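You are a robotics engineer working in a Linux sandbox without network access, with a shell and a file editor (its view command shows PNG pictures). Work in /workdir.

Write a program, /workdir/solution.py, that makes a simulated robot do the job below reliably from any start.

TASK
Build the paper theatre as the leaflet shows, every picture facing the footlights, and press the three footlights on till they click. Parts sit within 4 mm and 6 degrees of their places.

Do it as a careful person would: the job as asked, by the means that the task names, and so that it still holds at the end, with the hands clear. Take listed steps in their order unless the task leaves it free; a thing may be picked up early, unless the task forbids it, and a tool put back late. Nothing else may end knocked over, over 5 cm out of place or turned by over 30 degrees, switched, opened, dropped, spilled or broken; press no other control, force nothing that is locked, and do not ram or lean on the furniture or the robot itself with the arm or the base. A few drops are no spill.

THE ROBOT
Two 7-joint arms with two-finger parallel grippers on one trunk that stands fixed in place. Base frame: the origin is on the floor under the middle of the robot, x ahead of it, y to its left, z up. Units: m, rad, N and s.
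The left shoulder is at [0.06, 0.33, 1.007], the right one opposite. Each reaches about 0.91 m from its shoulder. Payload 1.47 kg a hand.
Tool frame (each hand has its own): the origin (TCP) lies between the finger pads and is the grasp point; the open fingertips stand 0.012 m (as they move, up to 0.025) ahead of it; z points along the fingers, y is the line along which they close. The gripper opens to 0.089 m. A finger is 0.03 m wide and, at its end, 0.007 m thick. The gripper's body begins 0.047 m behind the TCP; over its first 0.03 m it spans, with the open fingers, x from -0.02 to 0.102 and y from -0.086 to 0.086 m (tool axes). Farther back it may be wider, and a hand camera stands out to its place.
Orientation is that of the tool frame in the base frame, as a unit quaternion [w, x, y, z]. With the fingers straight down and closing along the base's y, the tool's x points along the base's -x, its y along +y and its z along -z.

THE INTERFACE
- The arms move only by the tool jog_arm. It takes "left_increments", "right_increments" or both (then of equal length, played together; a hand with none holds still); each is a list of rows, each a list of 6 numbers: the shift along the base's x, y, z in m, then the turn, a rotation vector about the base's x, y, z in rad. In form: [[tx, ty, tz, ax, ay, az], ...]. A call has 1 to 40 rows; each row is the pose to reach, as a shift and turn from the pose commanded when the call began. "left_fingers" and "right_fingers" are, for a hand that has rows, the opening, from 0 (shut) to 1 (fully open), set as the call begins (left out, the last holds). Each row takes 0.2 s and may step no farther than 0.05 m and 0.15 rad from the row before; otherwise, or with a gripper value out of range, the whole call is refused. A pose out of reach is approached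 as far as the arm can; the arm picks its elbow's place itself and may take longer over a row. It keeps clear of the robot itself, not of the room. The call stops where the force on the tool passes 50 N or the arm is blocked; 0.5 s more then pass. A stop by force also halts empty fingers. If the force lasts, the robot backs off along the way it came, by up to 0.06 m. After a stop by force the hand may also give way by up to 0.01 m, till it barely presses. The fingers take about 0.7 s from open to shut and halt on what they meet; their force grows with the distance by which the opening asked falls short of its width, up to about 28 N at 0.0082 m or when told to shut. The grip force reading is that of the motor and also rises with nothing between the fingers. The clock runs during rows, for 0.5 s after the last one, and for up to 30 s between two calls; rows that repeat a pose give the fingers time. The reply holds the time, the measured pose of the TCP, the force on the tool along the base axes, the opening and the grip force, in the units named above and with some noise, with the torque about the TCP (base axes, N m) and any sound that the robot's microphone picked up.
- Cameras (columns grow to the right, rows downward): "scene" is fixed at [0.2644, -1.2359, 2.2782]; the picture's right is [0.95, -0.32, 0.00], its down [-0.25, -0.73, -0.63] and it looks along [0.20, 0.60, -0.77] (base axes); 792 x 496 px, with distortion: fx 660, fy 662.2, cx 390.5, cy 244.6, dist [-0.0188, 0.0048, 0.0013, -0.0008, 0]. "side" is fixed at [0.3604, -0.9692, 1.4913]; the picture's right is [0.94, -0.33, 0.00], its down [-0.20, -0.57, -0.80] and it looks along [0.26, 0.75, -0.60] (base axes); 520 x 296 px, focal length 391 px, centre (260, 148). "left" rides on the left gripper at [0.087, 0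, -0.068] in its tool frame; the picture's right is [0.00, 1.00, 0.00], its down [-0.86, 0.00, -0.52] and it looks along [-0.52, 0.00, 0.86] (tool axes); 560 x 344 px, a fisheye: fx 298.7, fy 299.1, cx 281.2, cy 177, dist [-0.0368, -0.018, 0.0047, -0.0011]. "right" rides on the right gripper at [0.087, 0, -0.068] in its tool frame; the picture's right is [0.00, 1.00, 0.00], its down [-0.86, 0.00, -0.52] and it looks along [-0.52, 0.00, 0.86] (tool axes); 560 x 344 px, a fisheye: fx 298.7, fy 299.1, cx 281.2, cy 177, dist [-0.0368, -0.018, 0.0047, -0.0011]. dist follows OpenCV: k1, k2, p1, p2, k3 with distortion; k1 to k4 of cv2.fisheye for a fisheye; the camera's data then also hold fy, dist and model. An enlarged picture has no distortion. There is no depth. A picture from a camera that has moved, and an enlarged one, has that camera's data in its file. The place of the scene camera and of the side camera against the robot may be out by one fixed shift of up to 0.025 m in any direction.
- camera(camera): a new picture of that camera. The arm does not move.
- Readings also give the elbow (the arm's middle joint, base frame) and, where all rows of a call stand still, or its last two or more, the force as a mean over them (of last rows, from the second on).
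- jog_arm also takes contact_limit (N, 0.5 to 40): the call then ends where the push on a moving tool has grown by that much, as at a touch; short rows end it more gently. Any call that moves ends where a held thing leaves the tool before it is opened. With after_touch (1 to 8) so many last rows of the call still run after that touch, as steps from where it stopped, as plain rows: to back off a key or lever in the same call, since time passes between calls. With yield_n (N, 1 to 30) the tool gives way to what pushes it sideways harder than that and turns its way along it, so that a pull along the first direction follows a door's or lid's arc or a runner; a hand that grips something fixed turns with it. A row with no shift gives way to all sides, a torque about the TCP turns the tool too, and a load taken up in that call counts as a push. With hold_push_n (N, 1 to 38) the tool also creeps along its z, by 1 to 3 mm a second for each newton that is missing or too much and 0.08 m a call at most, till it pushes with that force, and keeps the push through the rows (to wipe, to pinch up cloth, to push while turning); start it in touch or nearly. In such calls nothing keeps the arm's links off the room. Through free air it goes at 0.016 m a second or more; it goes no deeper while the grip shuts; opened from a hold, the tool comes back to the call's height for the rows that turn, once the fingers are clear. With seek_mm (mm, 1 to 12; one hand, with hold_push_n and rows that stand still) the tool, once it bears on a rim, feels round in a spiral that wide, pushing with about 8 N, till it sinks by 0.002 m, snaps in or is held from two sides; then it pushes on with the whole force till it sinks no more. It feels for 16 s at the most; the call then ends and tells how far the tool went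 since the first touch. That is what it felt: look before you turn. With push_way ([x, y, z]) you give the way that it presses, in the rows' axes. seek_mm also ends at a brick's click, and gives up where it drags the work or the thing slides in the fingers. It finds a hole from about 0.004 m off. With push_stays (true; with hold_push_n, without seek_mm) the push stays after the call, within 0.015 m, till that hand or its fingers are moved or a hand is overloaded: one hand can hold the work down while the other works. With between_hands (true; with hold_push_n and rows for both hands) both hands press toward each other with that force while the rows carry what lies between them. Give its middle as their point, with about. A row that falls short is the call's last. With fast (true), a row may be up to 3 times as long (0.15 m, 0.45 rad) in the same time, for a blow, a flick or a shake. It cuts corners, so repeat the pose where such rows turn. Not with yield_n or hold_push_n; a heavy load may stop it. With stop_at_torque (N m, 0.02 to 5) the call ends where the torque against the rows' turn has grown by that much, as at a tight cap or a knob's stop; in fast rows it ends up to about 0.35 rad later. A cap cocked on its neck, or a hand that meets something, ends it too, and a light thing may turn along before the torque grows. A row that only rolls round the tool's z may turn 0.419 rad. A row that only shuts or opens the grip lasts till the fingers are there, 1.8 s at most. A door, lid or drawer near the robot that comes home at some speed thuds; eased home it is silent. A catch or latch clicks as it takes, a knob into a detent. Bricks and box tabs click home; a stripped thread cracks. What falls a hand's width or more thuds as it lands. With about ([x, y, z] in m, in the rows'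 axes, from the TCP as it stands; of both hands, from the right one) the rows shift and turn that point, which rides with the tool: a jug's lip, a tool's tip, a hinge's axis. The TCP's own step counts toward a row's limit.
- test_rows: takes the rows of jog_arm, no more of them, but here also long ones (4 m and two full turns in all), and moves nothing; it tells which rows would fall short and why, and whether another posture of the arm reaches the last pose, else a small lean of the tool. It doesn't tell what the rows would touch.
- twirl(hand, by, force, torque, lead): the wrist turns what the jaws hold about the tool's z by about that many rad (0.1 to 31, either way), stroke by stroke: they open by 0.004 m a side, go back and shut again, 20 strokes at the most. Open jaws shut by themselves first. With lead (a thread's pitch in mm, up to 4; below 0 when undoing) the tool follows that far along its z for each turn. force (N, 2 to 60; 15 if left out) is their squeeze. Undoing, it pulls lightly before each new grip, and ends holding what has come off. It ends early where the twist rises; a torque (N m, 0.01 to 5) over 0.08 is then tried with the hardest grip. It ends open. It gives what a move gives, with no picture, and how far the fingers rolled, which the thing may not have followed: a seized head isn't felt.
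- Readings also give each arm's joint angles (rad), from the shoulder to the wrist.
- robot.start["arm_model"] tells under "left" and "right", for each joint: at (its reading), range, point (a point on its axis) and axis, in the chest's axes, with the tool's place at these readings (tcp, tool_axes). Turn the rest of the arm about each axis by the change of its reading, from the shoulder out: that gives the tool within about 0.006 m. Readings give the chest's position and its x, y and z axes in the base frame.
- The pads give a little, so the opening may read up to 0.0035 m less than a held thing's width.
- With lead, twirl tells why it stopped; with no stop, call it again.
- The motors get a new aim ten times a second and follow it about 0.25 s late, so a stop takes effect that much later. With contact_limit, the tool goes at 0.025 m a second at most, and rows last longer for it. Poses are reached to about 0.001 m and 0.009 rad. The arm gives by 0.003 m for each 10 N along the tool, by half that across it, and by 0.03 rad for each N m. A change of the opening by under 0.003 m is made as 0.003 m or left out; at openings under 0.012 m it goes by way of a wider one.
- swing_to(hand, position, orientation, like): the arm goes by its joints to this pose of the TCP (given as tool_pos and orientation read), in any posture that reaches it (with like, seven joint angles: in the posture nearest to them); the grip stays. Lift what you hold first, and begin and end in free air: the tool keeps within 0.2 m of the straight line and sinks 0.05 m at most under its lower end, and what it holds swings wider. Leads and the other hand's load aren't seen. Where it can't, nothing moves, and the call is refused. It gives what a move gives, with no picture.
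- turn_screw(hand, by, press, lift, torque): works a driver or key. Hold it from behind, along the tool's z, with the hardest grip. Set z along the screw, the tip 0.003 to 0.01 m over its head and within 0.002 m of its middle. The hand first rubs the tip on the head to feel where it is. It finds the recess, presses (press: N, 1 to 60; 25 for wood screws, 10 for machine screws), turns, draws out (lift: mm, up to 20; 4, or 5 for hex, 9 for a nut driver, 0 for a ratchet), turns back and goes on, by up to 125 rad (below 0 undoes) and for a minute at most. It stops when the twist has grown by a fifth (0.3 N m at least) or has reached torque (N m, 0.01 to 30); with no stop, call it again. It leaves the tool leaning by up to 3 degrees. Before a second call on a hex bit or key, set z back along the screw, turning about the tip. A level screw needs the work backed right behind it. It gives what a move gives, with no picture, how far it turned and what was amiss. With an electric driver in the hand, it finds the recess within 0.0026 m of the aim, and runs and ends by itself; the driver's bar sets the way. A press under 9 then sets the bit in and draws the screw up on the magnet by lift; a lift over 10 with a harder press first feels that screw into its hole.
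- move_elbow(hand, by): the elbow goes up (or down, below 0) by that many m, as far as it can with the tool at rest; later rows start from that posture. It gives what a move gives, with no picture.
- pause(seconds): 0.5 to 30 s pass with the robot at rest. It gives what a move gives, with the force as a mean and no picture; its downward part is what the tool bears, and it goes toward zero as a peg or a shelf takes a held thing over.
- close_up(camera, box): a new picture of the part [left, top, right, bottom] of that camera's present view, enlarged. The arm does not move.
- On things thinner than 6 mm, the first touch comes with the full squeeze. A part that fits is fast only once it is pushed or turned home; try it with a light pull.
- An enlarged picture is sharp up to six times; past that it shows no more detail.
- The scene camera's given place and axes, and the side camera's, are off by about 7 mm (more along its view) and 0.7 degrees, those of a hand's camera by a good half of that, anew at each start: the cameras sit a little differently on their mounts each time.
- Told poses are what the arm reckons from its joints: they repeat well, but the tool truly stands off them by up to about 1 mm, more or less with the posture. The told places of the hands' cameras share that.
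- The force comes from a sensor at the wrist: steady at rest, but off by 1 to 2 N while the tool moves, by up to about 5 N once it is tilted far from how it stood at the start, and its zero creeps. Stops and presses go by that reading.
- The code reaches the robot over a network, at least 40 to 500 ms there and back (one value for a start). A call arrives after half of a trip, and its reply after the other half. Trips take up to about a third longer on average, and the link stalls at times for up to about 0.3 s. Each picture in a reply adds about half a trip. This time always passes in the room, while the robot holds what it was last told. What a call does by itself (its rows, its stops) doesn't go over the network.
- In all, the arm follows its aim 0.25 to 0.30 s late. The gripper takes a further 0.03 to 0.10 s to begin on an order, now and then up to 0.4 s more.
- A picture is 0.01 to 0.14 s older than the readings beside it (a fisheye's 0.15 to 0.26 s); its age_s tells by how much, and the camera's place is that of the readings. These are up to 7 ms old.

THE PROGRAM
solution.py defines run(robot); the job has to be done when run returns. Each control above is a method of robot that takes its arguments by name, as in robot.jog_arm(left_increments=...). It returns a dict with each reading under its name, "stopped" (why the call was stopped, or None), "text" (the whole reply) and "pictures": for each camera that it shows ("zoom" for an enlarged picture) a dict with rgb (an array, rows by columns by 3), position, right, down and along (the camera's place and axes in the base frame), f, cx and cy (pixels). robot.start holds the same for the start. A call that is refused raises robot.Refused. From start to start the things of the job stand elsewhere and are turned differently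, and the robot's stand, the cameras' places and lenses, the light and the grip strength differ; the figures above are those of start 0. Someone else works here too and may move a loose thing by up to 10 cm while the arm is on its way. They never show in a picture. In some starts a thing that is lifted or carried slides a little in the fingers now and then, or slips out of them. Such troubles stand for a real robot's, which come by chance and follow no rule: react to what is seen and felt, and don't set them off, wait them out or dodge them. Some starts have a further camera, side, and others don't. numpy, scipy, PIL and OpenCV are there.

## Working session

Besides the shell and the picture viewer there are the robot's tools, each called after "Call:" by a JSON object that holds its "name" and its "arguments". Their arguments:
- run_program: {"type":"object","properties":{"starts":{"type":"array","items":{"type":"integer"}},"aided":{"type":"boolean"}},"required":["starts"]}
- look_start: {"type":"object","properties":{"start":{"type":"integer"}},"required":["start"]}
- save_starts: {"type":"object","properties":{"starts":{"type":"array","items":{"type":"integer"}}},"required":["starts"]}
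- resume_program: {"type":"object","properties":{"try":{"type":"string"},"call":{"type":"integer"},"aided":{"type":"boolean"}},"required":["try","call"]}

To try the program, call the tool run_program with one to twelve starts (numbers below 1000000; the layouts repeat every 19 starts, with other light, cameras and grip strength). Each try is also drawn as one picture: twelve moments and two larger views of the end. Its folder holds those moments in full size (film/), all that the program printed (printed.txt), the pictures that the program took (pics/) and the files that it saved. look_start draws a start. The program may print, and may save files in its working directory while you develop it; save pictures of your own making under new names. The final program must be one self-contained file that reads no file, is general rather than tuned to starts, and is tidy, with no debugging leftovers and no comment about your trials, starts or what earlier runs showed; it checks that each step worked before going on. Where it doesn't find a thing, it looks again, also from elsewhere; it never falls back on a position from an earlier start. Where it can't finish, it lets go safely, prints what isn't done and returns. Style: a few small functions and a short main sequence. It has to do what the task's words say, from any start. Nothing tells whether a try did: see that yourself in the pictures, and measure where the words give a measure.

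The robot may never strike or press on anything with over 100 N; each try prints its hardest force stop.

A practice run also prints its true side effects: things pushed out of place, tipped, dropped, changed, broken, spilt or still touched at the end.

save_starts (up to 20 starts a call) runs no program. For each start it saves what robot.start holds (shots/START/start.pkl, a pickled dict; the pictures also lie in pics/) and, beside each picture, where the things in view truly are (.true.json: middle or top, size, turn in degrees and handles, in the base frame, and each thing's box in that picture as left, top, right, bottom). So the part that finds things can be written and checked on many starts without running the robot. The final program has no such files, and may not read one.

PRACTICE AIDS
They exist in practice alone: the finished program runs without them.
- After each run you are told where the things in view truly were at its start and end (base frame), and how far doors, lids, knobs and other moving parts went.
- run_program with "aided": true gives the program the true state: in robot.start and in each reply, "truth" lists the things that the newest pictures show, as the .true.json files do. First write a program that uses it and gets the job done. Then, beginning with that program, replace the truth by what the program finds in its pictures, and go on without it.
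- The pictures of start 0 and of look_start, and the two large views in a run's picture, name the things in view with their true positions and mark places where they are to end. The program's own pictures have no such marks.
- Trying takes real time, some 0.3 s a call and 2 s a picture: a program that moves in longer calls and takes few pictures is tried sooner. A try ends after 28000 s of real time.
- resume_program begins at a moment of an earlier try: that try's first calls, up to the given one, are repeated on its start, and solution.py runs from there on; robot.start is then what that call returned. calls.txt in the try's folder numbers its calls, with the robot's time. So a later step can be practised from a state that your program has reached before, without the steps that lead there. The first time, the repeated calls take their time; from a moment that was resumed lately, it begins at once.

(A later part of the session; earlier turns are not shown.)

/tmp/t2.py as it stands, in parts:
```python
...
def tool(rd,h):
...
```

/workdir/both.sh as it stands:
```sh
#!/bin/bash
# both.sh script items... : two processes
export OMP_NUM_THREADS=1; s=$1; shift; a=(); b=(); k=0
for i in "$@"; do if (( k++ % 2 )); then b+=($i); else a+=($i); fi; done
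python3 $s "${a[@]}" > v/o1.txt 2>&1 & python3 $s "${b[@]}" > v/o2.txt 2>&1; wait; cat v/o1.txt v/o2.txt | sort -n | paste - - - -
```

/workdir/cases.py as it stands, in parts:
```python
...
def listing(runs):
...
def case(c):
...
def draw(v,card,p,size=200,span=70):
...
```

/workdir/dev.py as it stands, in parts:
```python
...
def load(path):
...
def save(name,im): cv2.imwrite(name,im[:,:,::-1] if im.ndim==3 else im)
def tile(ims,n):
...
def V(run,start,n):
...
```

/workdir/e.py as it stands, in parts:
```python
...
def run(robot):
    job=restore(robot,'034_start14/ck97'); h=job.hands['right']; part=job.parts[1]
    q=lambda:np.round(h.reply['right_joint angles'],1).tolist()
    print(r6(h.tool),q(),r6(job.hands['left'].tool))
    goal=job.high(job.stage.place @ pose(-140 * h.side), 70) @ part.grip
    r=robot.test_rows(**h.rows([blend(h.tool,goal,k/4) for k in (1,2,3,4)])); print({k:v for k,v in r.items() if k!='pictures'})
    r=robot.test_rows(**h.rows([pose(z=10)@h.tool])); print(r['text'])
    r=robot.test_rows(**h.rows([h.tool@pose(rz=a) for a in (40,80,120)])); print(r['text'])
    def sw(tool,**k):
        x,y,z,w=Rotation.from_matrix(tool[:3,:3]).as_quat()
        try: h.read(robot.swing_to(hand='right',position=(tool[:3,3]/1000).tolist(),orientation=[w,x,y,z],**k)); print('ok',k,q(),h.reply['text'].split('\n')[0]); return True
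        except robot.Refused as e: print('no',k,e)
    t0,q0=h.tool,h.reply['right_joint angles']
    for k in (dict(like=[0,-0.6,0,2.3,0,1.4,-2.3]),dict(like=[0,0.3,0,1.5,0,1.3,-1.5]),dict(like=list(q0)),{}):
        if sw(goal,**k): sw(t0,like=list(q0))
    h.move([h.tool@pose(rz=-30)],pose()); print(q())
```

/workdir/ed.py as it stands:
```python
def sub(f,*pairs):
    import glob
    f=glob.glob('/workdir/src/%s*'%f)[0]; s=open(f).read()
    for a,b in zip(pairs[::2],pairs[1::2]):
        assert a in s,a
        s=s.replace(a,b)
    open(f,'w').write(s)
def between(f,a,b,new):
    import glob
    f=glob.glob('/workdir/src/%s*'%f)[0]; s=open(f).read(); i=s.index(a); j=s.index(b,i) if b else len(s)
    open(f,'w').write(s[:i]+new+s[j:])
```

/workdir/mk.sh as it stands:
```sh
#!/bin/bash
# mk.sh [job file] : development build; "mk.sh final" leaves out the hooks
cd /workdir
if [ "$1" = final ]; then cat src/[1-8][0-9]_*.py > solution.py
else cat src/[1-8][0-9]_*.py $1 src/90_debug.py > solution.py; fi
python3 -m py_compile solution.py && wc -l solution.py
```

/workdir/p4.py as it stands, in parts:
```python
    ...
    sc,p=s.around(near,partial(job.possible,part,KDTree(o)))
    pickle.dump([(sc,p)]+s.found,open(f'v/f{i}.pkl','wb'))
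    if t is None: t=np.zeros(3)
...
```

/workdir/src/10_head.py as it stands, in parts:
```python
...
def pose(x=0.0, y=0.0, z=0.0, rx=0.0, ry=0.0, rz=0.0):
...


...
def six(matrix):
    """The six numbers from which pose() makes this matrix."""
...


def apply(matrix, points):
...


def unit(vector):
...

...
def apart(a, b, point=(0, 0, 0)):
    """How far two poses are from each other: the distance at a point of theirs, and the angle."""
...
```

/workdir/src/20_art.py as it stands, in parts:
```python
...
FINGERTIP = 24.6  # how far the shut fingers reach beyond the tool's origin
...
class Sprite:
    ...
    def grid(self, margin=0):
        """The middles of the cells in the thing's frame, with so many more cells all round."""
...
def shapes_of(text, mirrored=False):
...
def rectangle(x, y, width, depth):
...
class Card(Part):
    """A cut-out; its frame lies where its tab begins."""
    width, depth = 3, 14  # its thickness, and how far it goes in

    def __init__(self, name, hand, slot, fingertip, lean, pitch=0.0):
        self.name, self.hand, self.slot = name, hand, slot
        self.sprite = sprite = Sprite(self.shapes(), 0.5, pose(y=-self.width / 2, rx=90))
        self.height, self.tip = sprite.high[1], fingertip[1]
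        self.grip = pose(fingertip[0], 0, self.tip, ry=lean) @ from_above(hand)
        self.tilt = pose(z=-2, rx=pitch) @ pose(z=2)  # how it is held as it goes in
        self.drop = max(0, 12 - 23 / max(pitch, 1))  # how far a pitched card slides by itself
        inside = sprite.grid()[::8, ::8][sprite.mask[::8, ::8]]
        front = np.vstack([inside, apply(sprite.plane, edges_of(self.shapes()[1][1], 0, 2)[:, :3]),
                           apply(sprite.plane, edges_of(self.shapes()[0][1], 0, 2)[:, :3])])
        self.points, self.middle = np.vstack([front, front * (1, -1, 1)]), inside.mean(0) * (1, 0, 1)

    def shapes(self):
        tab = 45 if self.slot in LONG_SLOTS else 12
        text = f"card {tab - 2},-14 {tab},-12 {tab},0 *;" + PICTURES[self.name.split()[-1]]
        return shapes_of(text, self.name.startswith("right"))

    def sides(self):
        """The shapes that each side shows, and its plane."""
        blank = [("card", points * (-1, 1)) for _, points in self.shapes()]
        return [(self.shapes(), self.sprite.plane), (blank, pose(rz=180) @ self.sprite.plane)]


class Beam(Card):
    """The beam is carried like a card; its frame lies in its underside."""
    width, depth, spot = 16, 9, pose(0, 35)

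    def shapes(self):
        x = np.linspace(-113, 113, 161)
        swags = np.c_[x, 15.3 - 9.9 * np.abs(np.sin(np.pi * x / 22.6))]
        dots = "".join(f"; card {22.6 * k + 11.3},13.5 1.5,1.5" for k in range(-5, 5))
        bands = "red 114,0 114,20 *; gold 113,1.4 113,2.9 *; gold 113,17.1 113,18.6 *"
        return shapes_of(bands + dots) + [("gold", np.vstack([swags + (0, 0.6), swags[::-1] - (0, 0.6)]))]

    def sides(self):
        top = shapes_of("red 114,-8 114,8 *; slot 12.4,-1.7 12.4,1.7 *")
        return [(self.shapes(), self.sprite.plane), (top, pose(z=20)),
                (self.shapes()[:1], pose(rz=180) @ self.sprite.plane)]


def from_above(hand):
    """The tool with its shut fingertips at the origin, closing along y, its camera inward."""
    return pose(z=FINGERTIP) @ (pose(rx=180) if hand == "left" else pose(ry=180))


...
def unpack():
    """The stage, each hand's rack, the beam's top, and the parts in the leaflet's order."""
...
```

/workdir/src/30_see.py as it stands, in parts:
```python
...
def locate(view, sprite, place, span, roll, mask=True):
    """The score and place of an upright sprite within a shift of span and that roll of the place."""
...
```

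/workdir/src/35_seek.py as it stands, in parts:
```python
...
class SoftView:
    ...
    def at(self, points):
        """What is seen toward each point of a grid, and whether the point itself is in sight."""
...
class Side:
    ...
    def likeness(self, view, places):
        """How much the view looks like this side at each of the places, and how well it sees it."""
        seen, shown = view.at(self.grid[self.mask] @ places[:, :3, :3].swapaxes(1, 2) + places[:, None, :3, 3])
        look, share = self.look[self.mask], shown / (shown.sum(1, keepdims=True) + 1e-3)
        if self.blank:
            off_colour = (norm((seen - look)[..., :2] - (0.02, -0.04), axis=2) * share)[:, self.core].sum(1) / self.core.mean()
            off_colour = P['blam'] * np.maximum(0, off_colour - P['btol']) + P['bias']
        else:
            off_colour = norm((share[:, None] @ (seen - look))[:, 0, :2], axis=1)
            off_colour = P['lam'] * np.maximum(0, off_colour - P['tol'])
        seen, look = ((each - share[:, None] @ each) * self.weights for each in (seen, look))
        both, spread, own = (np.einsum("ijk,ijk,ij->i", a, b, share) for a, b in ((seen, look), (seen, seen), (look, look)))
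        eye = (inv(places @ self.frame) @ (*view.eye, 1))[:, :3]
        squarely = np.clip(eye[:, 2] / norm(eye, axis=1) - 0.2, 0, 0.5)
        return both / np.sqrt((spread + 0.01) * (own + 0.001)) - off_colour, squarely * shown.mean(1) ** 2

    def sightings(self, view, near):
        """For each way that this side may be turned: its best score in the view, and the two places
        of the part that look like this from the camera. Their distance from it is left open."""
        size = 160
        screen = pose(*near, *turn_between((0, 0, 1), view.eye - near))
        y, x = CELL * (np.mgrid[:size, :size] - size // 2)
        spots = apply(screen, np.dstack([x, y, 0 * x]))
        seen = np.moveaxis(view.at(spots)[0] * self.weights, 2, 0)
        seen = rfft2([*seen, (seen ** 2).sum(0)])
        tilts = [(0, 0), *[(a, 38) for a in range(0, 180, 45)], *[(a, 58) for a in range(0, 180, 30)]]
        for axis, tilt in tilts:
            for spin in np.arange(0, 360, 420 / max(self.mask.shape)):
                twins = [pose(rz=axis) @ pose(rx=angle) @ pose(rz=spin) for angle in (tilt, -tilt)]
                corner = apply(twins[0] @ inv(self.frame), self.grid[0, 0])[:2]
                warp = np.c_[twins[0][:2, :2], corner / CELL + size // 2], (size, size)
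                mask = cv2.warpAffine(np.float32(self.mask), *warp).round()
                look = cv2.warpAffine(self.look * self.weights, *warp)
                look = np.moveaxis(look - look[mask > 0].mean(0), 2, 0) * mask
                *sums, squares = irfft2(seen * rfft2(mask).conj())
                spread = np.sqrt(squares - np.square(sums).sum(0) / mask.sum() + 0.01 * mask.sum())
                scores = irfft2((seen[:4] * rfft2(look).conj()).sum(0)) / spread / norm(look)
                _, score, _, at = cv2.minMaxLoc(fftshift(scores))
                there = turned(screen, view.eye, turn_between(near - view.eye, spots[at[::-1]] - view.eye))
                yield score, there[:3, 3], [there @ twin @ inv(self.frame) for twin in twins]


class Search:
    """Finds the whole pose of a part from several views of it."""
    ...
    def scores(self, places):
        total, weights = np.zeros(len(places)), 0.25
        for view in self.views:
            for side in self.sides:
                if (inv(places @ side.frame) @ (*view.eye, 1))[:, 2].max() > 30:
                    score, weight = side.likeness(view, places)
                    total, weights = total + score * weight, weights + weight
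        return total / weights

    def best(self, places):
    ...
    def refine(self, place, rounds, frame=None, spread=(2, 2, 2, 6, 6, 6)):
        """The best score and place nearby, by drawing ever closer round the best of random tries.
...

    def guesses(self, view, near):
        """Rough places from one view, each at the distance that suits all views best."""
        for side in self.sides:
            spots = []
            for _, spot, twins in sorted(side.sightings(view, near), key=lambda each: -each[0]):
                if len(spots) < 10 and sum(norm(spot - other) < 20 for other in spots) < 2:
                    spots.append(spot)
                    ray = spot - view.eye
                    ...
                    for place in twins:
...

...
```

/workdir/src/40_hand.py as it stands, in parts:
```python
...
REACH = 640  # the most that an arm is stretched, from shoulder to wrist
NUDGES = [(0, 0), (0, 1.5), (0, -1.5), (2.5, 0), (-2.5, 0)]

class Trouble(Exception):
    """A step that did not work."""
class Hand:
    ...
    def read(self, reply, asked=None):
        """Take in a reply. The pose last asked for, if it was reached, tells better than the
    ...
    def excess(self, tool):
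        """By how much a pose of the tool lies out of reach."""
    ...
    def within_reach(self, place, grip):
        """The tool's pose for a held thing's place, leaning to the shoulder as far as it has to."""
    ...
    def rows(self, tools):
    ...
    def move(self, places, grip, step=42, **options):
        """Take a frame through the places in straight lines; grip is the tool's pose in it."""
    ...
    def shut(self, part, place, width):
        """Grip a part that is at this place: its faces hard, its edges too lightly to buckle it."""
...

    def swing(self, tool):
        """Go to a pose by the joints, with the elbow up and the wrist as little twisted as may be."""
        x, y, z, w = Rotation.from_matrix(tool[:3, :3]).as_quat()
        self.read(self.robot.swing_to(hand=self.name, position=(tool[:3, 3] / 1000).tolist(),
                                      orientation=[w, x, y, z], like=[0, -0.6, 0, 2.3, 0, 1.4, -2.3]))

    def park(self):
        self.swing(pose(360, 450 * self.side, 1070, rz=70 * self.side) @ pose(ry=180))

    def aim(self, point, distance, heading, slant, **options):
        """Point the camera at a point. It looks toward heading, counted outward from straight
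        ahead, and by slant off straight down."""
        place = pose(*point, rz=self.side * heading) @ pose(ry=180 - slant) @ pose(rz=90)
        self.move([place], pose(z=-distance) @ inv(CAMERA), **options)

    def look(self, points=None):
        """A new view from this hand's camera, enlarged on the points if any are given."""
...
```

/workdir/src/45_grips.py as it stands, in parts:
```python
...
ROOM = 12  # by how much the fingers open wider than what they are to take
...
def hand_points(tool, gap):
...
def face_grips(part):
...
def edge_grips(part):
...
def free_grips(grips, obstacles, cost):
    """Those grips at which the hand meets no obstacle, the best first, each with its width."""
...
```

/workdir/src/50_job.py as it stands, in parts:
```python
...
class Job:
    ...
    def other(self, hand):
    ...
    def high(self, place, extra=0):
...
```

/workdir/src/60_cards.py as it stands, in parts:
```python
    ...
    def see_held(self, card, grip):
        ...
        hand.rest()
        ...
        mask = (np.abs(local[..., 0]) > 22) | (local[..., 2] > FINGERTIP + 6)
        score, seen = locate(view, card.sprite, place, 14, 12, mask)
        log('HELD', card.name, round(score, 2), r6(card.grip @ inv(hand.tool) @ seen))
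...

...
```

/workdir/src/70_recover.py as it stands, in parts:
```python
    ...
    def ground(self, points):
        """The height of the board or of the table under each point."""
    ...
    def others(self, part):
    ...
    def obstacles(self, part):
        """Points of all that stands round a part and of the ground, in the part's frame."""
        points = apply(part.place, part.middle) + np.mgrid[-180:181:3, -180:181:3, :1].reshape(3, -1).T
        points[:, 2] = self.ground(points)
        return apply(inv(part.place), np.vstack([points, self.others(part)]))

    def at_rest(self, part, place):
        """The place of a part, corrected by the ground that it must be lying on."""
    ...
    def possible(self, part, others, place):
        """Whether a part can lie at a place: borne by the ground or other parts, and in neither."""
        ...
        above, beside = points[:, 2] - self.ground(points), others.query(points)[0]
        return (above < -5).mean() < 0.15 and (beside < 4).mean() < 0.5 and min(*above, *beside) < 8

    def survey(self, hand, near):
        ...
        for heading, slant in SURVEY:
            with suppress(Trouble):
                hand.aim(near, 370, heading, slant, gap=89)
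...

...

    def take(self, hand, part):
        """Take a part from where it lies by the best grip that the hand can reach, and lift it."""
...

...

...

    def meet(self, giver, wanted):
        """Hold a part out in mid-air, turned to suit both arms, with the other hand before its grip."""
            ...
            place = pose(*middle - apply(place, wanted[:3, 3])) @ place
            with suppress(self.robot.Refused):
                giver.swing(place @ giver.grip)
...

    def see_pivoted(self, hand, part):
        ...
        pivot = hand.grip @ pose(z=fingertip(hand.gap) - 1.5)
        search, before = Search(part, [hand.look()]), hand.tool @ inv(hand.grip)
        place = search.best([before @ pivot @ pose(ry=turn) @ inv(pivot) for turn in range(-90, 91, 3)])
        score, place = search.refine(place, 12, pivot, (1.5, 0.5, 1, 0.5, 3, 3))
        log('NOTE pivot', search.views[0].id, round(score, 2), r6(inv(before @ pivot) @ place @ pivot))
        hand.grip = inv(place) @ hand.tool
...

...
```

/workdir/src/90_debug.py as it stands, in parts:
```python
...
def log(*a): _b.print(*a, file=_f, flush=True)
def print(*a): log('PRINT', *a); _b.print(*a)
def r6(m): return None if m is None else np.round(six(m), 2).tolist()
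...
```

Call:
{"name": "resume_program", "arguments": {"try": "034_start14", "call": 164}}

```text
start 14: the program ran to its end; ended at 402 s after 8 calls; force stops 0; side effects: theatre cottage is still touched; picture: runs/035_start14/film.png
truly, at the start (base frame, m): theatre stage middle [0.619, -0.091, 0.758], turned -97.0 degrees; night sky backdrop middle [0.718, 0.185, 0.814], turned -90.0 degrees; pine cut-out middle [0.66, 0.26, 0.81], turned -90.0 degrees; pine cut-out middle [0.733, -0.457, 0.81], turned -91.0 degrees; cottage cut-out middle [0.61, -0.305, 0.782], turned -91.0 degrees; left oak cut-out middle [0.736, -0.389, 0.809], turned -91.0 degrees; right oak cut-out middle [0.658, 0.113, 0.809], turned -90.0 degrees; deer cut-out middle [0.595, 0.186, 0.785], turned -90.0 degrees; fern cut-out middle [0.595, 0.26, 0.77], turned -90.0 degrees; fern cut-out middle [0.608, -0.445, 0.77], turned -91.0 degrees; fox cut-out middle [0.595, 0.11, 0.774], turned -90.0 degrees; toadstool cut-out middle [0.609, -0.375, 0.769], turned -91.0 degrees; hare cut-out middle [0.54, 0.26, 0.773], turned -90.0 degrees; left curtain pillar middle [0.658, 0.183, 0.819], turned -90.0 degrees; right curtain pillar middle [0.738, -0.304, 0.819], turned -91.0 degrees; star crest middle [0.54, 0.155, 0.768], turned -90.0 degrees
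truly, at the end (base frame, m): theatre stage middle [0.55, -0.095, 0.758], turned -90.0 degrees; night sky backdrop middle [0.618, -0.095, 0.825], turned -90.0 degrees; pine cut-out middle [0.66, 0.26, 0.81], turned -90.0 degrees; pine cut-out middle [0.733, -0.457, 0.81], turned -91.0 degrees; cottage cut-out middle [0.579, 0.049, 1.11], turned -4.0 degrees; left oak cut-out middle [0.737, -0.389, 0.809], turned -91.0 degrees; right oak cut-out middle [0.658, 0.113, 0.809], turned -90.0 degrees; deer cut-out middle [0.595, 0.186, 0.785], turned -90.0 degrees; fern cut-out middle [0.595, 0.26, 0.77], turned -90.0 degrees; fern cut-out middle [0.608, -0.445, 0.77], turned -91.0 degrees; fox cut-out middle [0.595, 0.11, 0.774], turned -90.0 degrees; toadstool cut-out middle [0.609, -0.375, 0.769], turned -91.0 degrees; hare cut-out middle [0.54, 0.26, 0.773], turned -90.0 degrees; left curtain pillar middle [0.658, 0.183, 0.819], turned -90.0 degrees; right curtain pillar middle [0.739, -0.305, 0.819], turned -91.0 degrees; star crest middle [0.54, 0.155, 0.768], turned -90.0 degrees
[578.9, 0.2, 1110.7, -4.94, 117.25, 122.7] [-0.1, 0.3, 0.3, 1.9, 1.7, 1.3, 2.3] [360.0, 450.0, 1070.1, -102.98, 147.63, -0.36]
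{'stopped': None, 'text': 'right hand would fall short: row 2, 3, 4 (row 2: joint 7 at its end (1 is at the shoulder); short by 0.042 m and 0.367 rad; another posture of the arm reaches the last pose)', 'right hand would fall short': 'row 2, 3, 4 (row 2: joint 7 at its end (1 is at the shoulder); short by 0.042 m and 0.367 rad; another posture of the arm reaches the last pose)'}
every row is in reach
right hand would fall short: row 2, 3 (row 2: joint 7 at its end (1 is at the shoulder); short by 0.0 m and 0.646 rad; another posture of the arm reaches the last pose)
no {'like': [0, -0.6, 0, 2.3, 0, 1.4, -2.3]} it found no way there; nothing moved
no {'like': [0, 0.3, 0, 1.5, 0, 1.3, -1.5]} it found no way there; nothing moved
no {'like': [-0.113, 0.262, 0.347, 1.936, 1.721, 1.306, 2.321]} it found no way there; nothing moved
no {} it found no way there; nothing moved
[-0.1, 0.3, 0.3, 1.9, 1.7, 1.3, 1.8]
```

```bash
cd /workdir && python3 - <<'E'
s=open('e.py').read()
s='\n'.join(l for l in s.split('\n') if 'test_rows' not in l)
s=s[:s.index('    t0,q0=')]+'''    for _ in range(8):
        h.move([h.tool@pose(rz=-30)],pose()); print(q())
        if sw(goal,like=[0,-0.6,0,2.3,0,1.4,-2.3]): break
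'''
open('e.py','w').write(s)
E
./mk.sh e.py
```

```text
1456 solution.py
```

Call:
{"name": "resume_program", "arguments": {"try": "034_start14", "call": 164}}

```text
start 14: the program ran to its end; ended at 416 s after 10 calls; force stops 0; side effects: theatre cottage is still touched; picture: runs/036_start14/film.png
truly, at the start (base frame, m): theatre stage middle [0.619, -0.091, 0.758], turned -97.0 degrees; night sky backdrop middle [0.718, 0.185, 0.814], turned -90.0 degrees; pine cut-out middle [0.66, 0.26, 0.81], turned -90.0 degrees; pine cut-out middle [0.733, -0.457, 0.81], turned -91.0 degrees; cottage cut-out middle [0.61, -0.305, 0.782], turned -91.0 degrees; left oak cut-out middle [0.736, -0.389, 0.809], turned -91.0 degrees; right oak cut-out middle [0.658, 0.113, 0.809], turned -90.0 degrees; deer cut-out middle [0.595, 0.186, 0.785], turned -90.0 degrees; fern cut-out middle [0.595, 0.26, 0.77], turned -90.0 degrees; fern cut-out middle [0.608, -0.445, 0.77], turned -91.0 degrees; fox cut-out middle [0.595, 0.11, 0.774], turned -90.0 degrees; toadstool cut-out middle [0.609, -0.375, 0.769], turned -91.0 degrees; hare cut-out middle [0.54, 0.26, 0.773], turned -90.0 degrees; left curtain pillar middle [0.658, 0.183, 0.819], turned -90.0 degrees; right curtain pillar middle [0.738, -0.304, 0.819], turned -91.0 degrees; star crest middle [0.54, 0.155, 0.768], turned -90.0 degrees
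truly, at the end (base frame, m): theatre stage middle [0.55, -0.095, 0.758], turned -90.0 degrees; night sky backdrop middle [0.618, -0.095, 0.825], turned -90.0 degrees; pine cut-out middle [0.66, 0.26, 0.81], turned -90.0 degrees; pine cut-out middle [0.733, -0.457, 0.81], turned -91.0 degrees; cottage cut-out middle [0.549, -0.237, 1.024], turned -90.0 degrees; left oak cut-out middle [0.737, -0.389, 0.809], turned -91.0 degrees; right oak cut-out middle [0.658, 0.113, 0.809], turned -90.0 degrees; deer cut-out middle [0.595, 0.186, 0.785], turned -90.0 degrees; fern cut-out middle [0.595, 0.26, 0.77], turned -90.0 degrees; fern cut-out middle [0.608, -0.445, 0.77], turned -91.0 degrees; fox cut-out middle [0.595, 0.11, 0.774], turned -90.0 degrees; toadstool cut-out middle [0.609, -0.375, 0.769], turned -91.0 degrees; hare cut-out middle [0.54, 0.26, 0.773], turned -90.0 degrees; left curtain pillar middle [0.658, 0.183, 0.819], turned -90.0 degrees; right curtain pillar middle [0.739, -0.305, 0.819], turned -91.0 degrees; star crest middle [0.54, 0.155, 0.768], turned -90.0 degrees
[578.9, 0.2, 1110.7, -4.94, 117.25, 122.7] [-0.1, 0.3, 0.3, 1.9, 1.7, 1.3, 2.3] [360.0, 450.0, 1070.1, -102.98, 147.63, -0.36]
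[-0.1, 0.3, 0.3, 1.9, 1.7, 1.3, 1.8]
no {'like': [0, -0.6, 0, 2.3, 0, 1.4, -2.3]} it found no way there; nothing moved
[-0.1, 0.3, 0.3, 1.9, 1.7, 1.3, 1.3]
no {'like': [0, -0.6, 0, 2.3, 0, 1.4, -2.3]} it found no way there; nothing moved
[-0.1, 0.3, 0.3, 1.9, 1.7, 1.3, 0.7]
no {'like': [0, -0.6, 0, 2.3, 0, 1.4, -2.3]} it found no way there; nothing moved
[-0.1, 0.3, 0.3, 1.9, 1.7, 1.3, 0.2]
no {'like': [0, -0.6, 0, 2.3, 0, 1.4, -2.3]} it found no way there; nothing moved
[-0.1, 0.3, 0.3, 1.9, 1.7, 1.3, -0.3]
ok {'like': [0, -0.6, 0, 2.3, 0, 1.4, -2.3]} [0.6, 0.1, -0.5, 1.7, 0.0, 1.4, -1.4] clock: 415.5
```

```bash
cd /workdir && export OMP_NUM_THREADS=1 && python3 - <<'E'
from ed import *
between('40','    def swing(self','    def park(','''    def swing(self, tool):
        """Go to a pose in free air by the joints. Where no way is found, unwind the wrist first."""
        tool = self.within_reach(tool, pose())
        x, y, z, w = Rotation.from_matrix(tool[:3, :3]).as_quat()
        order = dict(hand=self.name, position=(tool[:3, 3] / 1000).tolist(), orientation=[w, x, y, z])
        for _ in range(2):
            with suppress(self.robot.Refused):
                return self.read(self.robot.swing_to(**order, like=EASY_POSTURE))
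            roll = -90 - np.degrees(self.reply[f"{self.name}_joint angles"][6])
            self.move([self.tool @ pose(rz=roll * share) for share in (0.5, 1)], pose())
        raise Trouble(f"the {self.name} arm finds no way to its aim")

    def reaches(self, tools):
        return "fall short" not in self.robot.test_rows(**self.rows(tools))["text"]

''')
sub('40','NUDGES =','EASY_POSTURE = [0, -0.6, 0, 2.3, 0, 1.4, -2.3]  # the elbow up, the wrist free to turn outward\nNUDGES =')
sub('70','points[:, 2] = self.ground(points)\n','points[:, 2] = self.ground(points) - 1.5\n')
between('70','    def take(','    def meet(','''    def ways_to_take(self, hand, part):
        """The grips by which a hand can take a part from where it lies. Best are those from above,
        with the hand's camera not turned to its shoulder."""
        place = part.place

        def cost(grip):
            tool = place @ grip
            facing = tool[:3, 0] @ unit(hand.shoulder - tool[:3, 3])
            return 30 * norm(tool[:2, 2]) + 60 * max(0, facing - 0.3)

        grips = [each for each in [(-100, part.grip, part.width), *face_grips(part), *edge_grips(part)]
                 if (place @ each[1])[2, 2] < -0.3 and hand.excess(place @ each[1]) < 0]
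        return free_grips(grips, self.obstacles(part), cost)

    def take(self, hand, part):
        """Take a part from where it lies and lift it; False if this hand cannot get at it."""
        for grip, width in islice(self.ways_to_take(hand, part), 12):
            tool = part.place @ grip
            before = tool @ pose(z=-22)
            with suppress(Trouble):
                hand.swing(self.high(before, 90))
                if hand.reaches([hand.within_reach(self.high(before), pose()), before, tool]):
                    break
        else:
            hand.park()
            return False
        log('NOTE take', hand.name, np.round(r6(grip)), round(width), 'down', tool[2, 2].round(2))
        hand.move([self.high(before, 25)], pose(), gap=width + ROOM)
        if not hand.move([before], pose(), contact_limit=6):
            raise Trouble(f"the hand met something on its way to the {part.name}")
        hand.move([tool @ pose(z=2)], pose(), step=1.5, contact_limit=3)
        hand.shut(part, part.place, width)
        hand.move([pose(z=22) @ hand.tool], pose(), step=5)
        hand.move([self.high(hand.tool, 40 + part.height)], pose(), step=25)
        return True

''')
sub('70','with suppress(self.robot.Refused):','with suppress(Trouble):','Search(part, [hand.look()])','Search(part, [hand.look()], hand_points(hand.tool, hand.gap))','search.views[0].id','search.views[0].view.id')
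E
cat > p6.py <<'E'
from cases import *
import time,sys
cv2.setNumThreads(1); L=listing(eval(os.environ.get('RUNS','[34]'))); exec(os.environ.get('X',''))
for i in map(int,sys.argv[1:]):
    if not os.path.exists(f'v/t{i}.pkl'): continue
    job,part,views,near,t=case(L[i]); t0=time.time()
    p=pickle.load(open(f'v/t{i}.pkl','rb')); e=t-apply(p,part.mid)
    if norm(e)>3: p=pose(*e)@p
    part.spot=inv(part.board.place)@job.at_rest(part,p); own=job.hands[part.hand]; out='NONE'
    for h in (own,job.other(own)):
        g=next(job.ways_to_take(h,part),None)
        if g: out='%s w%d d%.1f'%('own' if h is own else 'oth',round(g[1]),-(part.place@g[0])[2,2]); break
    print(i,part.name[-7:],'slope%d'%np.degrees(np.arccos(abs(p[2,1]))),*np.round(apply(inv(job.stage.place),t)).astype(int),out,'%ds'%(time.time()-t0),flush=True)
E
./both.sh p6.py $(seq 0 60)
```

```text
0 cottage slope8 147 -30 -3 own w46 d1.0 0s	1 deer slope88 -299 37 13 own w3 d1.0 0s	2 fox slope89 -140 2 1 own w3 d1.0 0s	3 adstool slope89 62 -43 17 own w3 d1.0 0s
4  pillar slope5 91 -35 8 own w40 d0.6 0s	6 crest slope2 -211 12 -9 own w45 d1.0 0s	7 ackdrop slope25 -136 76 17 own w3 d0.4 1s	8 ht pine slope24 239 -16 4 own w40 d0.9 0s
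9 eft oak slope10 240 67 7 own w18 d0.8 0s	10 ht fern slope26 252 -10 5 own w3 d0.4 0s	11  pillar slope0 -323 63 -11 own w34 d1.0 0s	13 crest slope1 -200 -65 -30 own w46 d1.0 0s
15 ht pine slope19 257 0 5 own w63 d0.9 0s	16 eft oak slope87 -135 -18 18 own w3 d1.0 0s	17 ht fern slope87 132 -30 5 own w3 d1.0 0s	18 ft pine slope73 -281 107 52 own w3 d0.6 0s
19 ght oak slope87 20 -18 24 own w3 d1.0 0s	20 ft fern slope87 -187 -10 14 own w3 d0.7 0s	23 crest slope89 -242 -6 11 own w3 d0.8 0s	24 ft pine slope65 -229 50 5 own w3 d0.9 0s
26 ft fern slope88 -365 55 11 own w3 d1.0 0s	27 hare slope88 -128 -32 -1 own w3 d1.0 0s	29 crest slope89 -190 -43 -9 own w3 d1.0 0s	30 ft pine slope1 -107 -73 1 own w40 d1.0 0s
31 ght oak slope89 -192 -17 3 own w3 d1.0 0s	32 ft fern slope2 -339 91 -10 own w52 d1.0 0s	33 hare slope89 -253 -30 -14 own w3 d1.0 0s	35 crest slope79 -33 -40 24 own w25 d0.9 0s
36 cottage slope0 104 44 0 own w57 d0.9 0s	37 deer slope88 -231 -4 11 own w3 d1.0 0s	38 fox slope89 -139 -30 0 own w3 d0.7 0s	39 adstool slope3 -23 -18 0 own w39 d0.7 1s
42 ackdrop slope40 -209 77 39 NONE 1s	43 ht pine slope7 268 20 -2 own w39 d0.9 0s	44 eft oak slope88 118 47 18 own w3 d1.0 0s	45 ht fern slope5 144 -52 -28 own w49 d1.0 0s
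46  pillar slope5 -81 -59 6 own w35 d1.0 0s	48 cottage slope10 245 26 -5 own w64 d1.0 0s	49 ft pine slope4 -95 -18 0 own w40 d1.0 0s	50 ght oak slope40 -43 97 -14 NONE 1s
51 ft fern slope15 -134 -20 -4 own w52 d1.0 0s	52 hare slope88 -143 -21 -5 own w3 d1.0 0s	54 ackdrop slope0 28 35 0 NONE 1s	55 ht pine slope5 169 159 -11 own w36 d0.7 0s
56 cottage slope83 217 53 13 own w3 d1.0 0s	57 deer slope56 -214 38 9 own w55 d1.0 0s	58 fox slope84 -138 36 7 own w3 d1.0 0s	59 adstool slope6 26 -18 1 own w23 d0.4 1s
60  pillar slope72 97 32 39 own w3 d0.9 0s			
```

```bash
cd /workdir && export OMP_NUM_THREADS=1 && BEAM=1 ./both.sh p4.py 5 12 22 28 34 41 47 53 && cat > p7.py <<'E'
from cases import *
import sys
L=listing(eval(os.environ.get('RUNS','[34]'))); ims=[]
for i in map(int,sys.argv[1:]):
    job,part,views,near,t=case(L[i]); sc,p=pickle.load(open(f'v/f{i}.pkl','rb'))[0]
    for v in (views[0],views[-2]):
        im=draw(v,part,p,300,120 if part.name=='beam' else 70); cv2.putText(im,'%d %.2f up%.1f'%(i,sc,p[2,2]),(4,18),0,0.6,(255,255,0),2); ims.append(im)
save('v/a.png',tile(ims,6))
E
python3 p7.py 5 12 22 28 34 41 47 53
```

```text
5 beam none 0.58F /0.54F e99 40s	12 beam none 0.61F /0.57F e99 39s	22 beam none 0.58F /0.54F e99 39s	28 beam none 0.46F /0.39F e99 40s
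34 beam none 0.13F /0.13F e99 40s	41 beam none 0.58F /0.56F e99 41s	47 beam none 0.63F /0.62F e99 38s	53 beam none 0.50F /0.47F e99 72s
```

View /workdir/v/a.png

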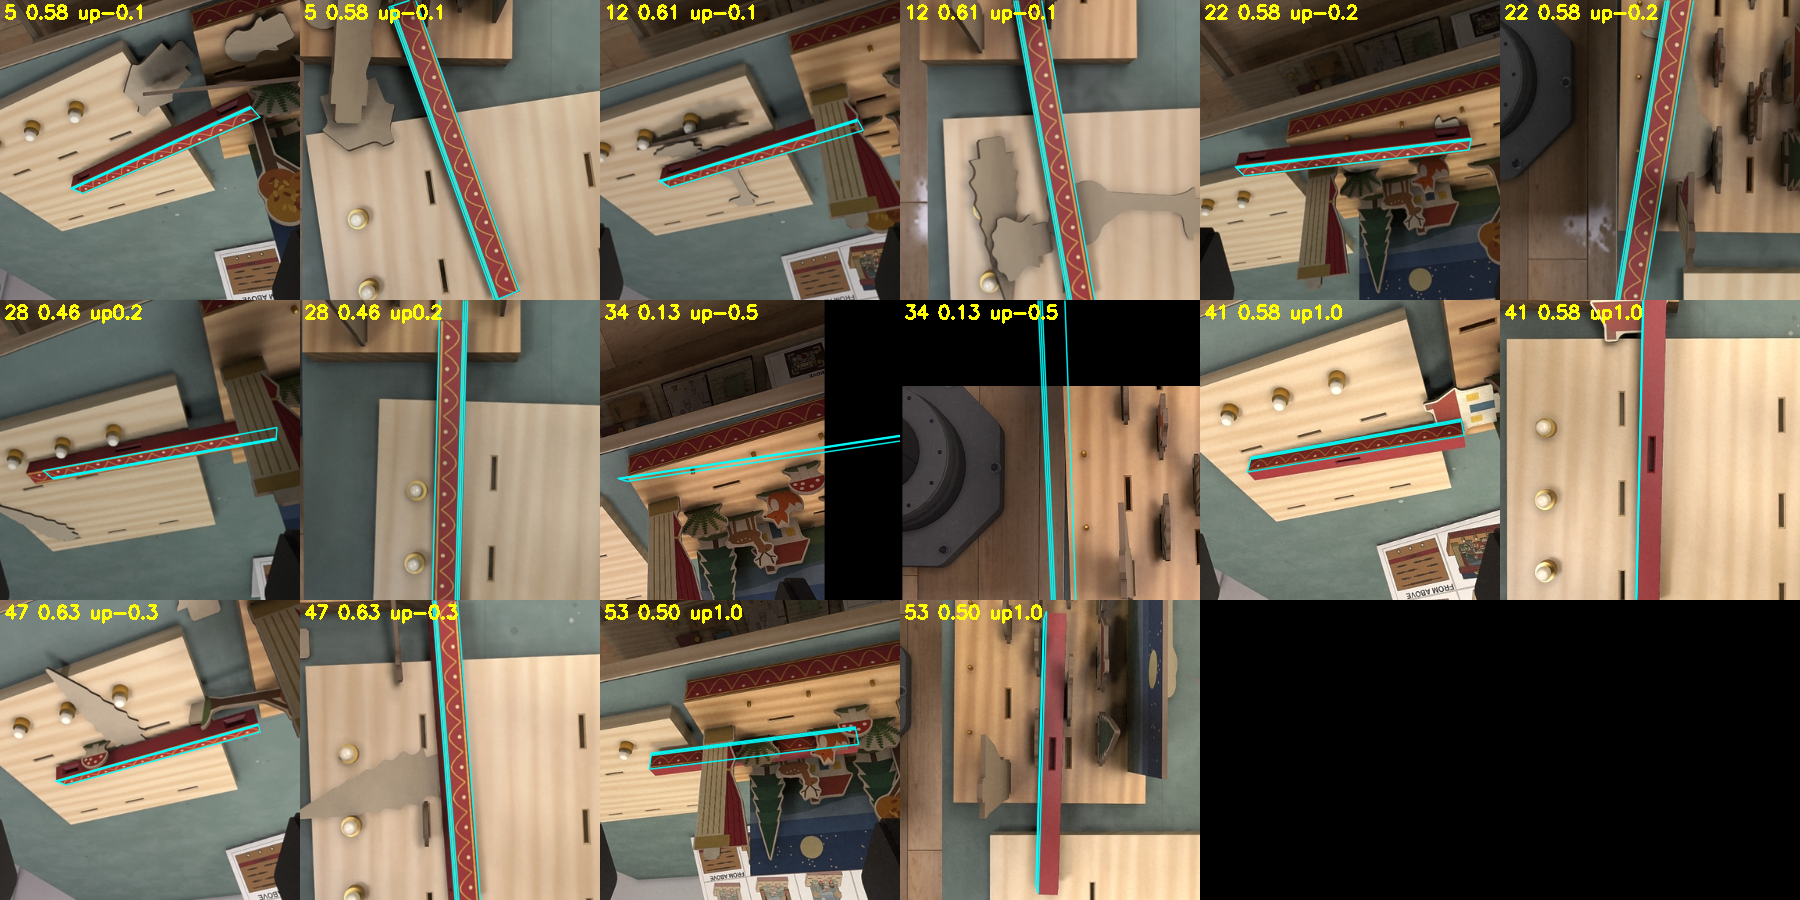

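```bash
cd /workdir && export OMP_NUM_THREADS=1 && python3 - <<'E'
from ed import *
between('20','''        top = shapes_of("red 114,-8''','def from_above','''        top = shapes_of("red 114,-8 114,8 *") + [("slot", rectangle(0, 0, 24.8, 3.4))]
        bottom = top[:1] + [("slot", rectangle(x, 0, 16, 4)) for x in (-94, 94)]
        return [(self.shapes(), self.sprite.plane), (top, pose(z=20)), (bottom, pose(rx=180)),
                (self.shapes()[:1], pose(rz=180) @ self.sprite.plane)]


''')
sub('20','width, depth = 3, 14  # its thickness, and how far it goes in','width, depth = 3, 14  # its thickness, and how far it goes in\n    period = 0  # the length after which its print repeats',
 'width, depth, spot = 16, 9, pose(0, 35)','width, depth, period, spot = 16, 9, 22.6, pose(0, 35)','x / 22.6','x / self.period','{22.6 * k + 11.3}','{self.period * (k + 0.5)}')
between('35','    def guesses(',None,'''    def guesses(self, view, near, blot):
        """Rough places from one view, each at the distance that suits all views best."""
        for side in self.sides[:2]:
            spots = []
            for _, spot, twins in sorted(side.sightings(view, near, blot), key=lambda each: -each[0]):
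                if len(spots) < 8 and sum(norm(spot - other) < 20 for other in spots) < 2:
                    spots.append(spot)
                    ray = spot - view.eye
                    shifts = [ray * (near[2] + z - spot[2]) / ray[2] for z in range(-32, 80, 2)]
                    for place in twins:
                        yield self.best([pose(*shift) @ place for shift in shifts])

    def around(self, near, possible):
        """The best score and place near a point, of those places that are possible."""
        def best_of(places, rounds, count):
            found = [self.refine(place, rounds) for place in places]
            return [place for _, place in sorted(found, key=lambda each: -each[0] - possible(each[1]))[:count]]

        places = [place for k, view in enumerate(self.views) for place in self.guesses(view, near, k % 2)]
        places = best_of(best_of(places, 3, 14), 8, 14)
        self.found = [(self.scores(p[None])[0], p) for p in places if possible(p)]; places = places[:3]
        place, = best_of([place @ pose(k * self.part.period) for place in places for k in (-1, 0, 1)], 14, 1)
        return self.scores(place[None])[0] * possible(place), place


''')
sub('35','def sightings(self, view, near):','def sightings(self, view, near, blot):','''Their distance from it is left open."""''','''Their distance from it is left open.
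        With blot, the other parts are blotted out first."""''','''        seen = np.moveaxis(view.at(spots)[0] * self.weights, 2, 0)
''','''        seen, bare = view.at(2 * spots - view.eye)
        if blot:
            seen[~bare] = self.look[self.mask].mean(0)
        seen = np.moveaxis(seen * self.weights, 2, 0)
''','bias=0)','bias=0.08)')
sub('70','(above < -5).mean() < 0.15','(above < -4).mean() < 0.08')
E
BEAM=1 ./both.sh p4.py 28 53 48 49 50 51 52 55 56 57 58 59 60 3 15 16 17 19 20 27 29 33 38 40
```

```text
3 adstool BAD 0.42F /0.42F e64 9s	15 ht pine ok 0.56B /0.45F e1 25s	16 eft oak BAD 0.26F /0.26F e52 26s	17 ht fern BAD 0.34B /0.33B e98 11s
19 ght oak BAD 0.29F /0.28F e57 24s	20 ft fern BAD 0.45F /0.45F e99 12s	27 hare BAD 0.44F /0.43F e99 9s	28 beam none 0.55F /0.44F e99 54s
29 crest BAD 0.28B /0.27B e84 16s	33 hare ok 0.44F /0.34B e6 10s	38 fox BAD 0.30F /0.29F e99 11s	40  pillar none 0.40F /0.38F e99 31s
48 cottage ok 0.59B /0.39F e1 35s	49 ft pine ok 0.66B /0.44B e1 47s	50 ght oak ok 0.54B /0.31B e1 45s	51 ft fern ok 0.67B /0.50B e0 22s
52 hare ok 0.43F /0.32F e2 18s	53 beam none 0.14F /0.04F e99 97s	55 ht pine ok 0.80F /0.45F e2 41s	56 cottage ok 0.69F /0.42F e1 34s
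57 deer ok 0.61F /0.42F e1 28s	58 fox ok 0.49F /0.19F e1 20s	59 adstool ok 0.69F /0.37F e1 17s	60  pillar BAD 0.47F /0.46F e99 57s
```

```bash
cd /workdir && export OMP_NUM_THREADS=1 && python3 - <<'E'
from dev import *
from sol import *
import re
stage,racks,beam,parts=unpack(); b=parts[14]
for s in (19,20,22,24,26,27,28,30,32):
    L=open(f'runs/029_start{s}/log.txt').read().split('\n'); k=[i for i,l in enumerate(L) if l.startswith('HELD beam')][0]
    ids=[int(re.search(r'view (\d+)',l)[1]) for l in L[:k] if ' view ' in l][-2:]
    own,v=V(29,s,ids[0]),V(29,s,ids[1]); place=own.d['tool']@inv(b.grip)
    local=apply(inv(b.grip),b.sprite.grid()); mask=(np.abs(local[...,0])>22)|(local[...,2]>FINGERTIP+6)
    print(s,[(round(r[0],2),round(six(inv(place)@r[1])[0])) for r in (locate(v,b.sprite,place@pose(22.6*j),8,8,mask) for j in (-2,-1,0,1,2))])
E
```

```text
19 [(0.2, -43), (0.3, -21), (0.62, 2), (0.35, 25), (0.22, 48)]
20 [(0.24, -47), (0.36, -24), (0.55, -2), (0.32, 20), (0.22, 43)]
22 [(0.19, -45), (0.3, -22), (0.65, 0), (0.34, 23), (0.2, 45)]
24 [(0.23, -45), (0.36, -23), (0.58, 0), (0.33, 23), (0.22, 45)]
26 [(0.17, -46), (0.28, -23), (0.43, 0), (0.35, 22), (0.24, 45)]
27 [(0.22, -45), (0.37, -22), (0.61, 0), (0.37, 23), (0.23, 46)]
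28 [(0.17, -45), (0.27, -23), (0.42, 0), (0.5, 23), (0.32, 45)]
30 [(0.18, -45), (0.28, -23), (0.46, 0), (0.35, 23), (0.23, 45)]
32 [(0.21, -44), (0.33, -21), (0.6, 2), (0.35, 24), (0.23, 47)]
```

```bash
cd /workdir && export OMP_NUM_THREADS=1 && python3 p7.py 60 53 3 20 27 40 && python3 - <<'E'
from cases import *
L=listing([34])
for i in (60,3,16,20):
    job,part,views,near,t=case(L[i]); o=job.others(part); s=Search(part,views,o); tp=pickle.load(open(f'v/t{i}.pkl','rb'))
    print(i,job.possible(part,KDTree(o),tp),s.scores(tp[None]))
    side=s.sides[0]
    for k in (0,1,2)[:3 if i==60 else 1]:
        for blot in (0,1):
            v=s.views[k]; R=sorted(side.sightings(v,near,blot),key=lambda e:-e[0]); ray=unit(t-v.eye)
            good=[(j,round(r[0],2),round(min(apart(p,tp)[1] for p in r[2]))) for j,r in enumerate(R) if norm(np.cross(r[1]-v.eye,ray))<10]
            print('  ',k,blot,round(R[0][0],2),good[:3],[np.round(x[0],2) for x in side.likeness(v,tp[None])])
E
```

```text
60 True [0.51483427]
   0 0 0.58 [(1, 0.58, 26), (2, 0.58, 18), (3, 0.56, 54)] [np.float64(0.73), np.float64(0.16)]
   0 1 0.54 [(222, 0.38, 177), (318, 0.35, 18), (356, 0.35, 26)] [np.float64(0.73), np.float64(0.16)]
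   1 0 0.59 [(2, 0.56, 54), (10, 0.53, 54), (12, 0.52, 23)] [np.float64(0.74), np.float64(0.14)]
   1 1 0.55 [] [np.float64(0.74), np.float64(0.14)]
   2 0 0.57 [(16, 0.48, 19), (38, 0.46, 20), (258, 0.37, 22)] [np.float64(0.73), np.float64(0.18)]
   2 1 0.5 [(91, 0.37, 20), (291, 0.31, 9), (318, 0.31, 20)] [np.float64(0.73), np.float64(0.18)]
3 True [0.49647866]
   0 0 0.68 [(0, 0.68, 18), (1, 0.67, 24), (3, 0.64, 20)] [np.float64(0.74), np.float64(0.5)]
   0 1 0.6 [(0, 0.6, 18), (4, 0.59, 24), (17, 0.57, 27)] [np.float64(0.74), np.float64(0.5)]
16 True [0.541241]
   0 0 0.71 [(1, 0.7, 15), (11, 0.67, 18), (22, 0.64, 8)] [np.float64(0.81), np.float64(0.5)]
   0 1 0.71 [(1, 0.7, 15), (11, 0.67, 18), (35, 0.64, 8)] [np.float64(0.81), np.float64(0.5)]
20 True [0.53839714]
   0 0 0.76 [(0, 0.76, 12), (1, 0.72, 29), (2, 0.71, 16)] [np.float64(0.81), np.float64(0.5)]
   0 1 0.73 [(0, 0.73, 12), (1, 0.72, 29), (2, 0.69, 12)] [np.float64(0.81), np.float64(0.5)]
```

View /workdir/v/a.png

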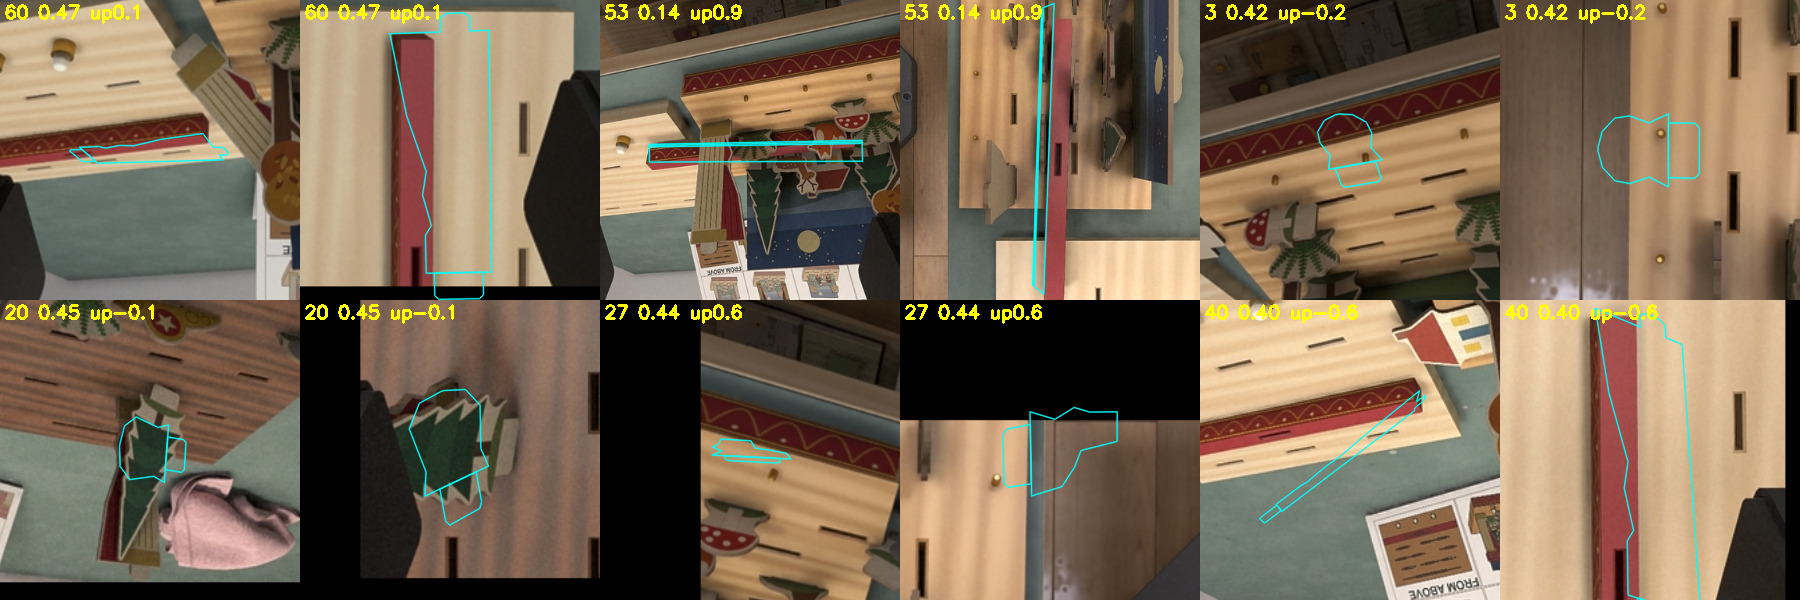

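```bash
cd /workdir && export OMP_NUM_THREADS=1 && python3 - <<'E'
from ed import *
sub('35','def sightings(self, view, near, blot):','def sightings(self, view, near):','''Their distance from it is left open.
        With blot, the other parts are blotted out first."""''','''Their distance from it is left open."""''','''        seen, bare = view.at(2 * spots - view.eye)
        if blot:
            seen[~bare] = self.look[self.mask].mean(0)
        seen = np.moveaxis(seen * self.weights, 2, 0)
''','''        seen = np.moveaxis(view.at(spots)[0] * self.weights, 2, 0)
''',', near, blot)',', near)','for k, view in enumerate(self.views) for place in self.guesses(view, near, k % 2)','for view in self.views for place in self.guesses(view, near)',
'np.zeros(len(places)), 0.25','np.zeros(len(places)), 0.12','shown.mean(1) ** 2','shown.mean(1) ** 1.5','best_of(places, 3, 14)','best_of(places, 4, 20)')
sub('60','card.sprite, place, 14, 12, mask','card.sprite, place, 14 + 2 * card.period, 12, mask')
E
BEAM=1 ./both.sh p4.py 28 53 48 49 50 51 52 55 56 57 58 59 60 3 15 16 17 19 20 27 29 33 38 40
```

```text
3 adstool BAD 0.51F /0.50F e99 10s	15 ht pine ok 0.60B /0.48F e1 28s	16 eft oak BAD 0.30F /0.30F e99 28s	17 ht fern BAD 0.48B /0.44F e99 13s
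19 ght oak BAD 0.27F /0.31F e81 28s	20 ft fern BAD 0.49F /0.49F e99 12s	27 hare BAD 0.47F /0.47F e68 11s	28 beam none 0.58F /0.56F e99 62s
29 crest BAD 0.37F /0.34B e99 16s	33 hare ok 0.54F /0.36B e3 11s	38 fox BAD 0.34F /0.37F e99 13s	40  pillar none 0.43F /0.43F e99 34s
48 cottage ok 0.62B /0.48F e1 40s	49 ft pine ok 0.69B /0.44B e1 53s	50 ght oak ok 0.59B /0.33F e2 51s	51 ft fern ok 0.70B /0.53B e0 25s
52 hare ok 0.47F /0.36F e2 19s	53 beam none 0.45F /0.42F e99 115s	55 ht pine ok 0.85F /0.48F e2 49s	56 cottage ok 0.75F /0.45F e1 39s
57 deer ok 0.65F /0.50F e1 32s	58 fox ok 0.53F /0.31F e1 24s	59 adstool ok 0.73F /0.43F e1 19s	60  pillar ok 0.63F /0.50F e0 67s
```

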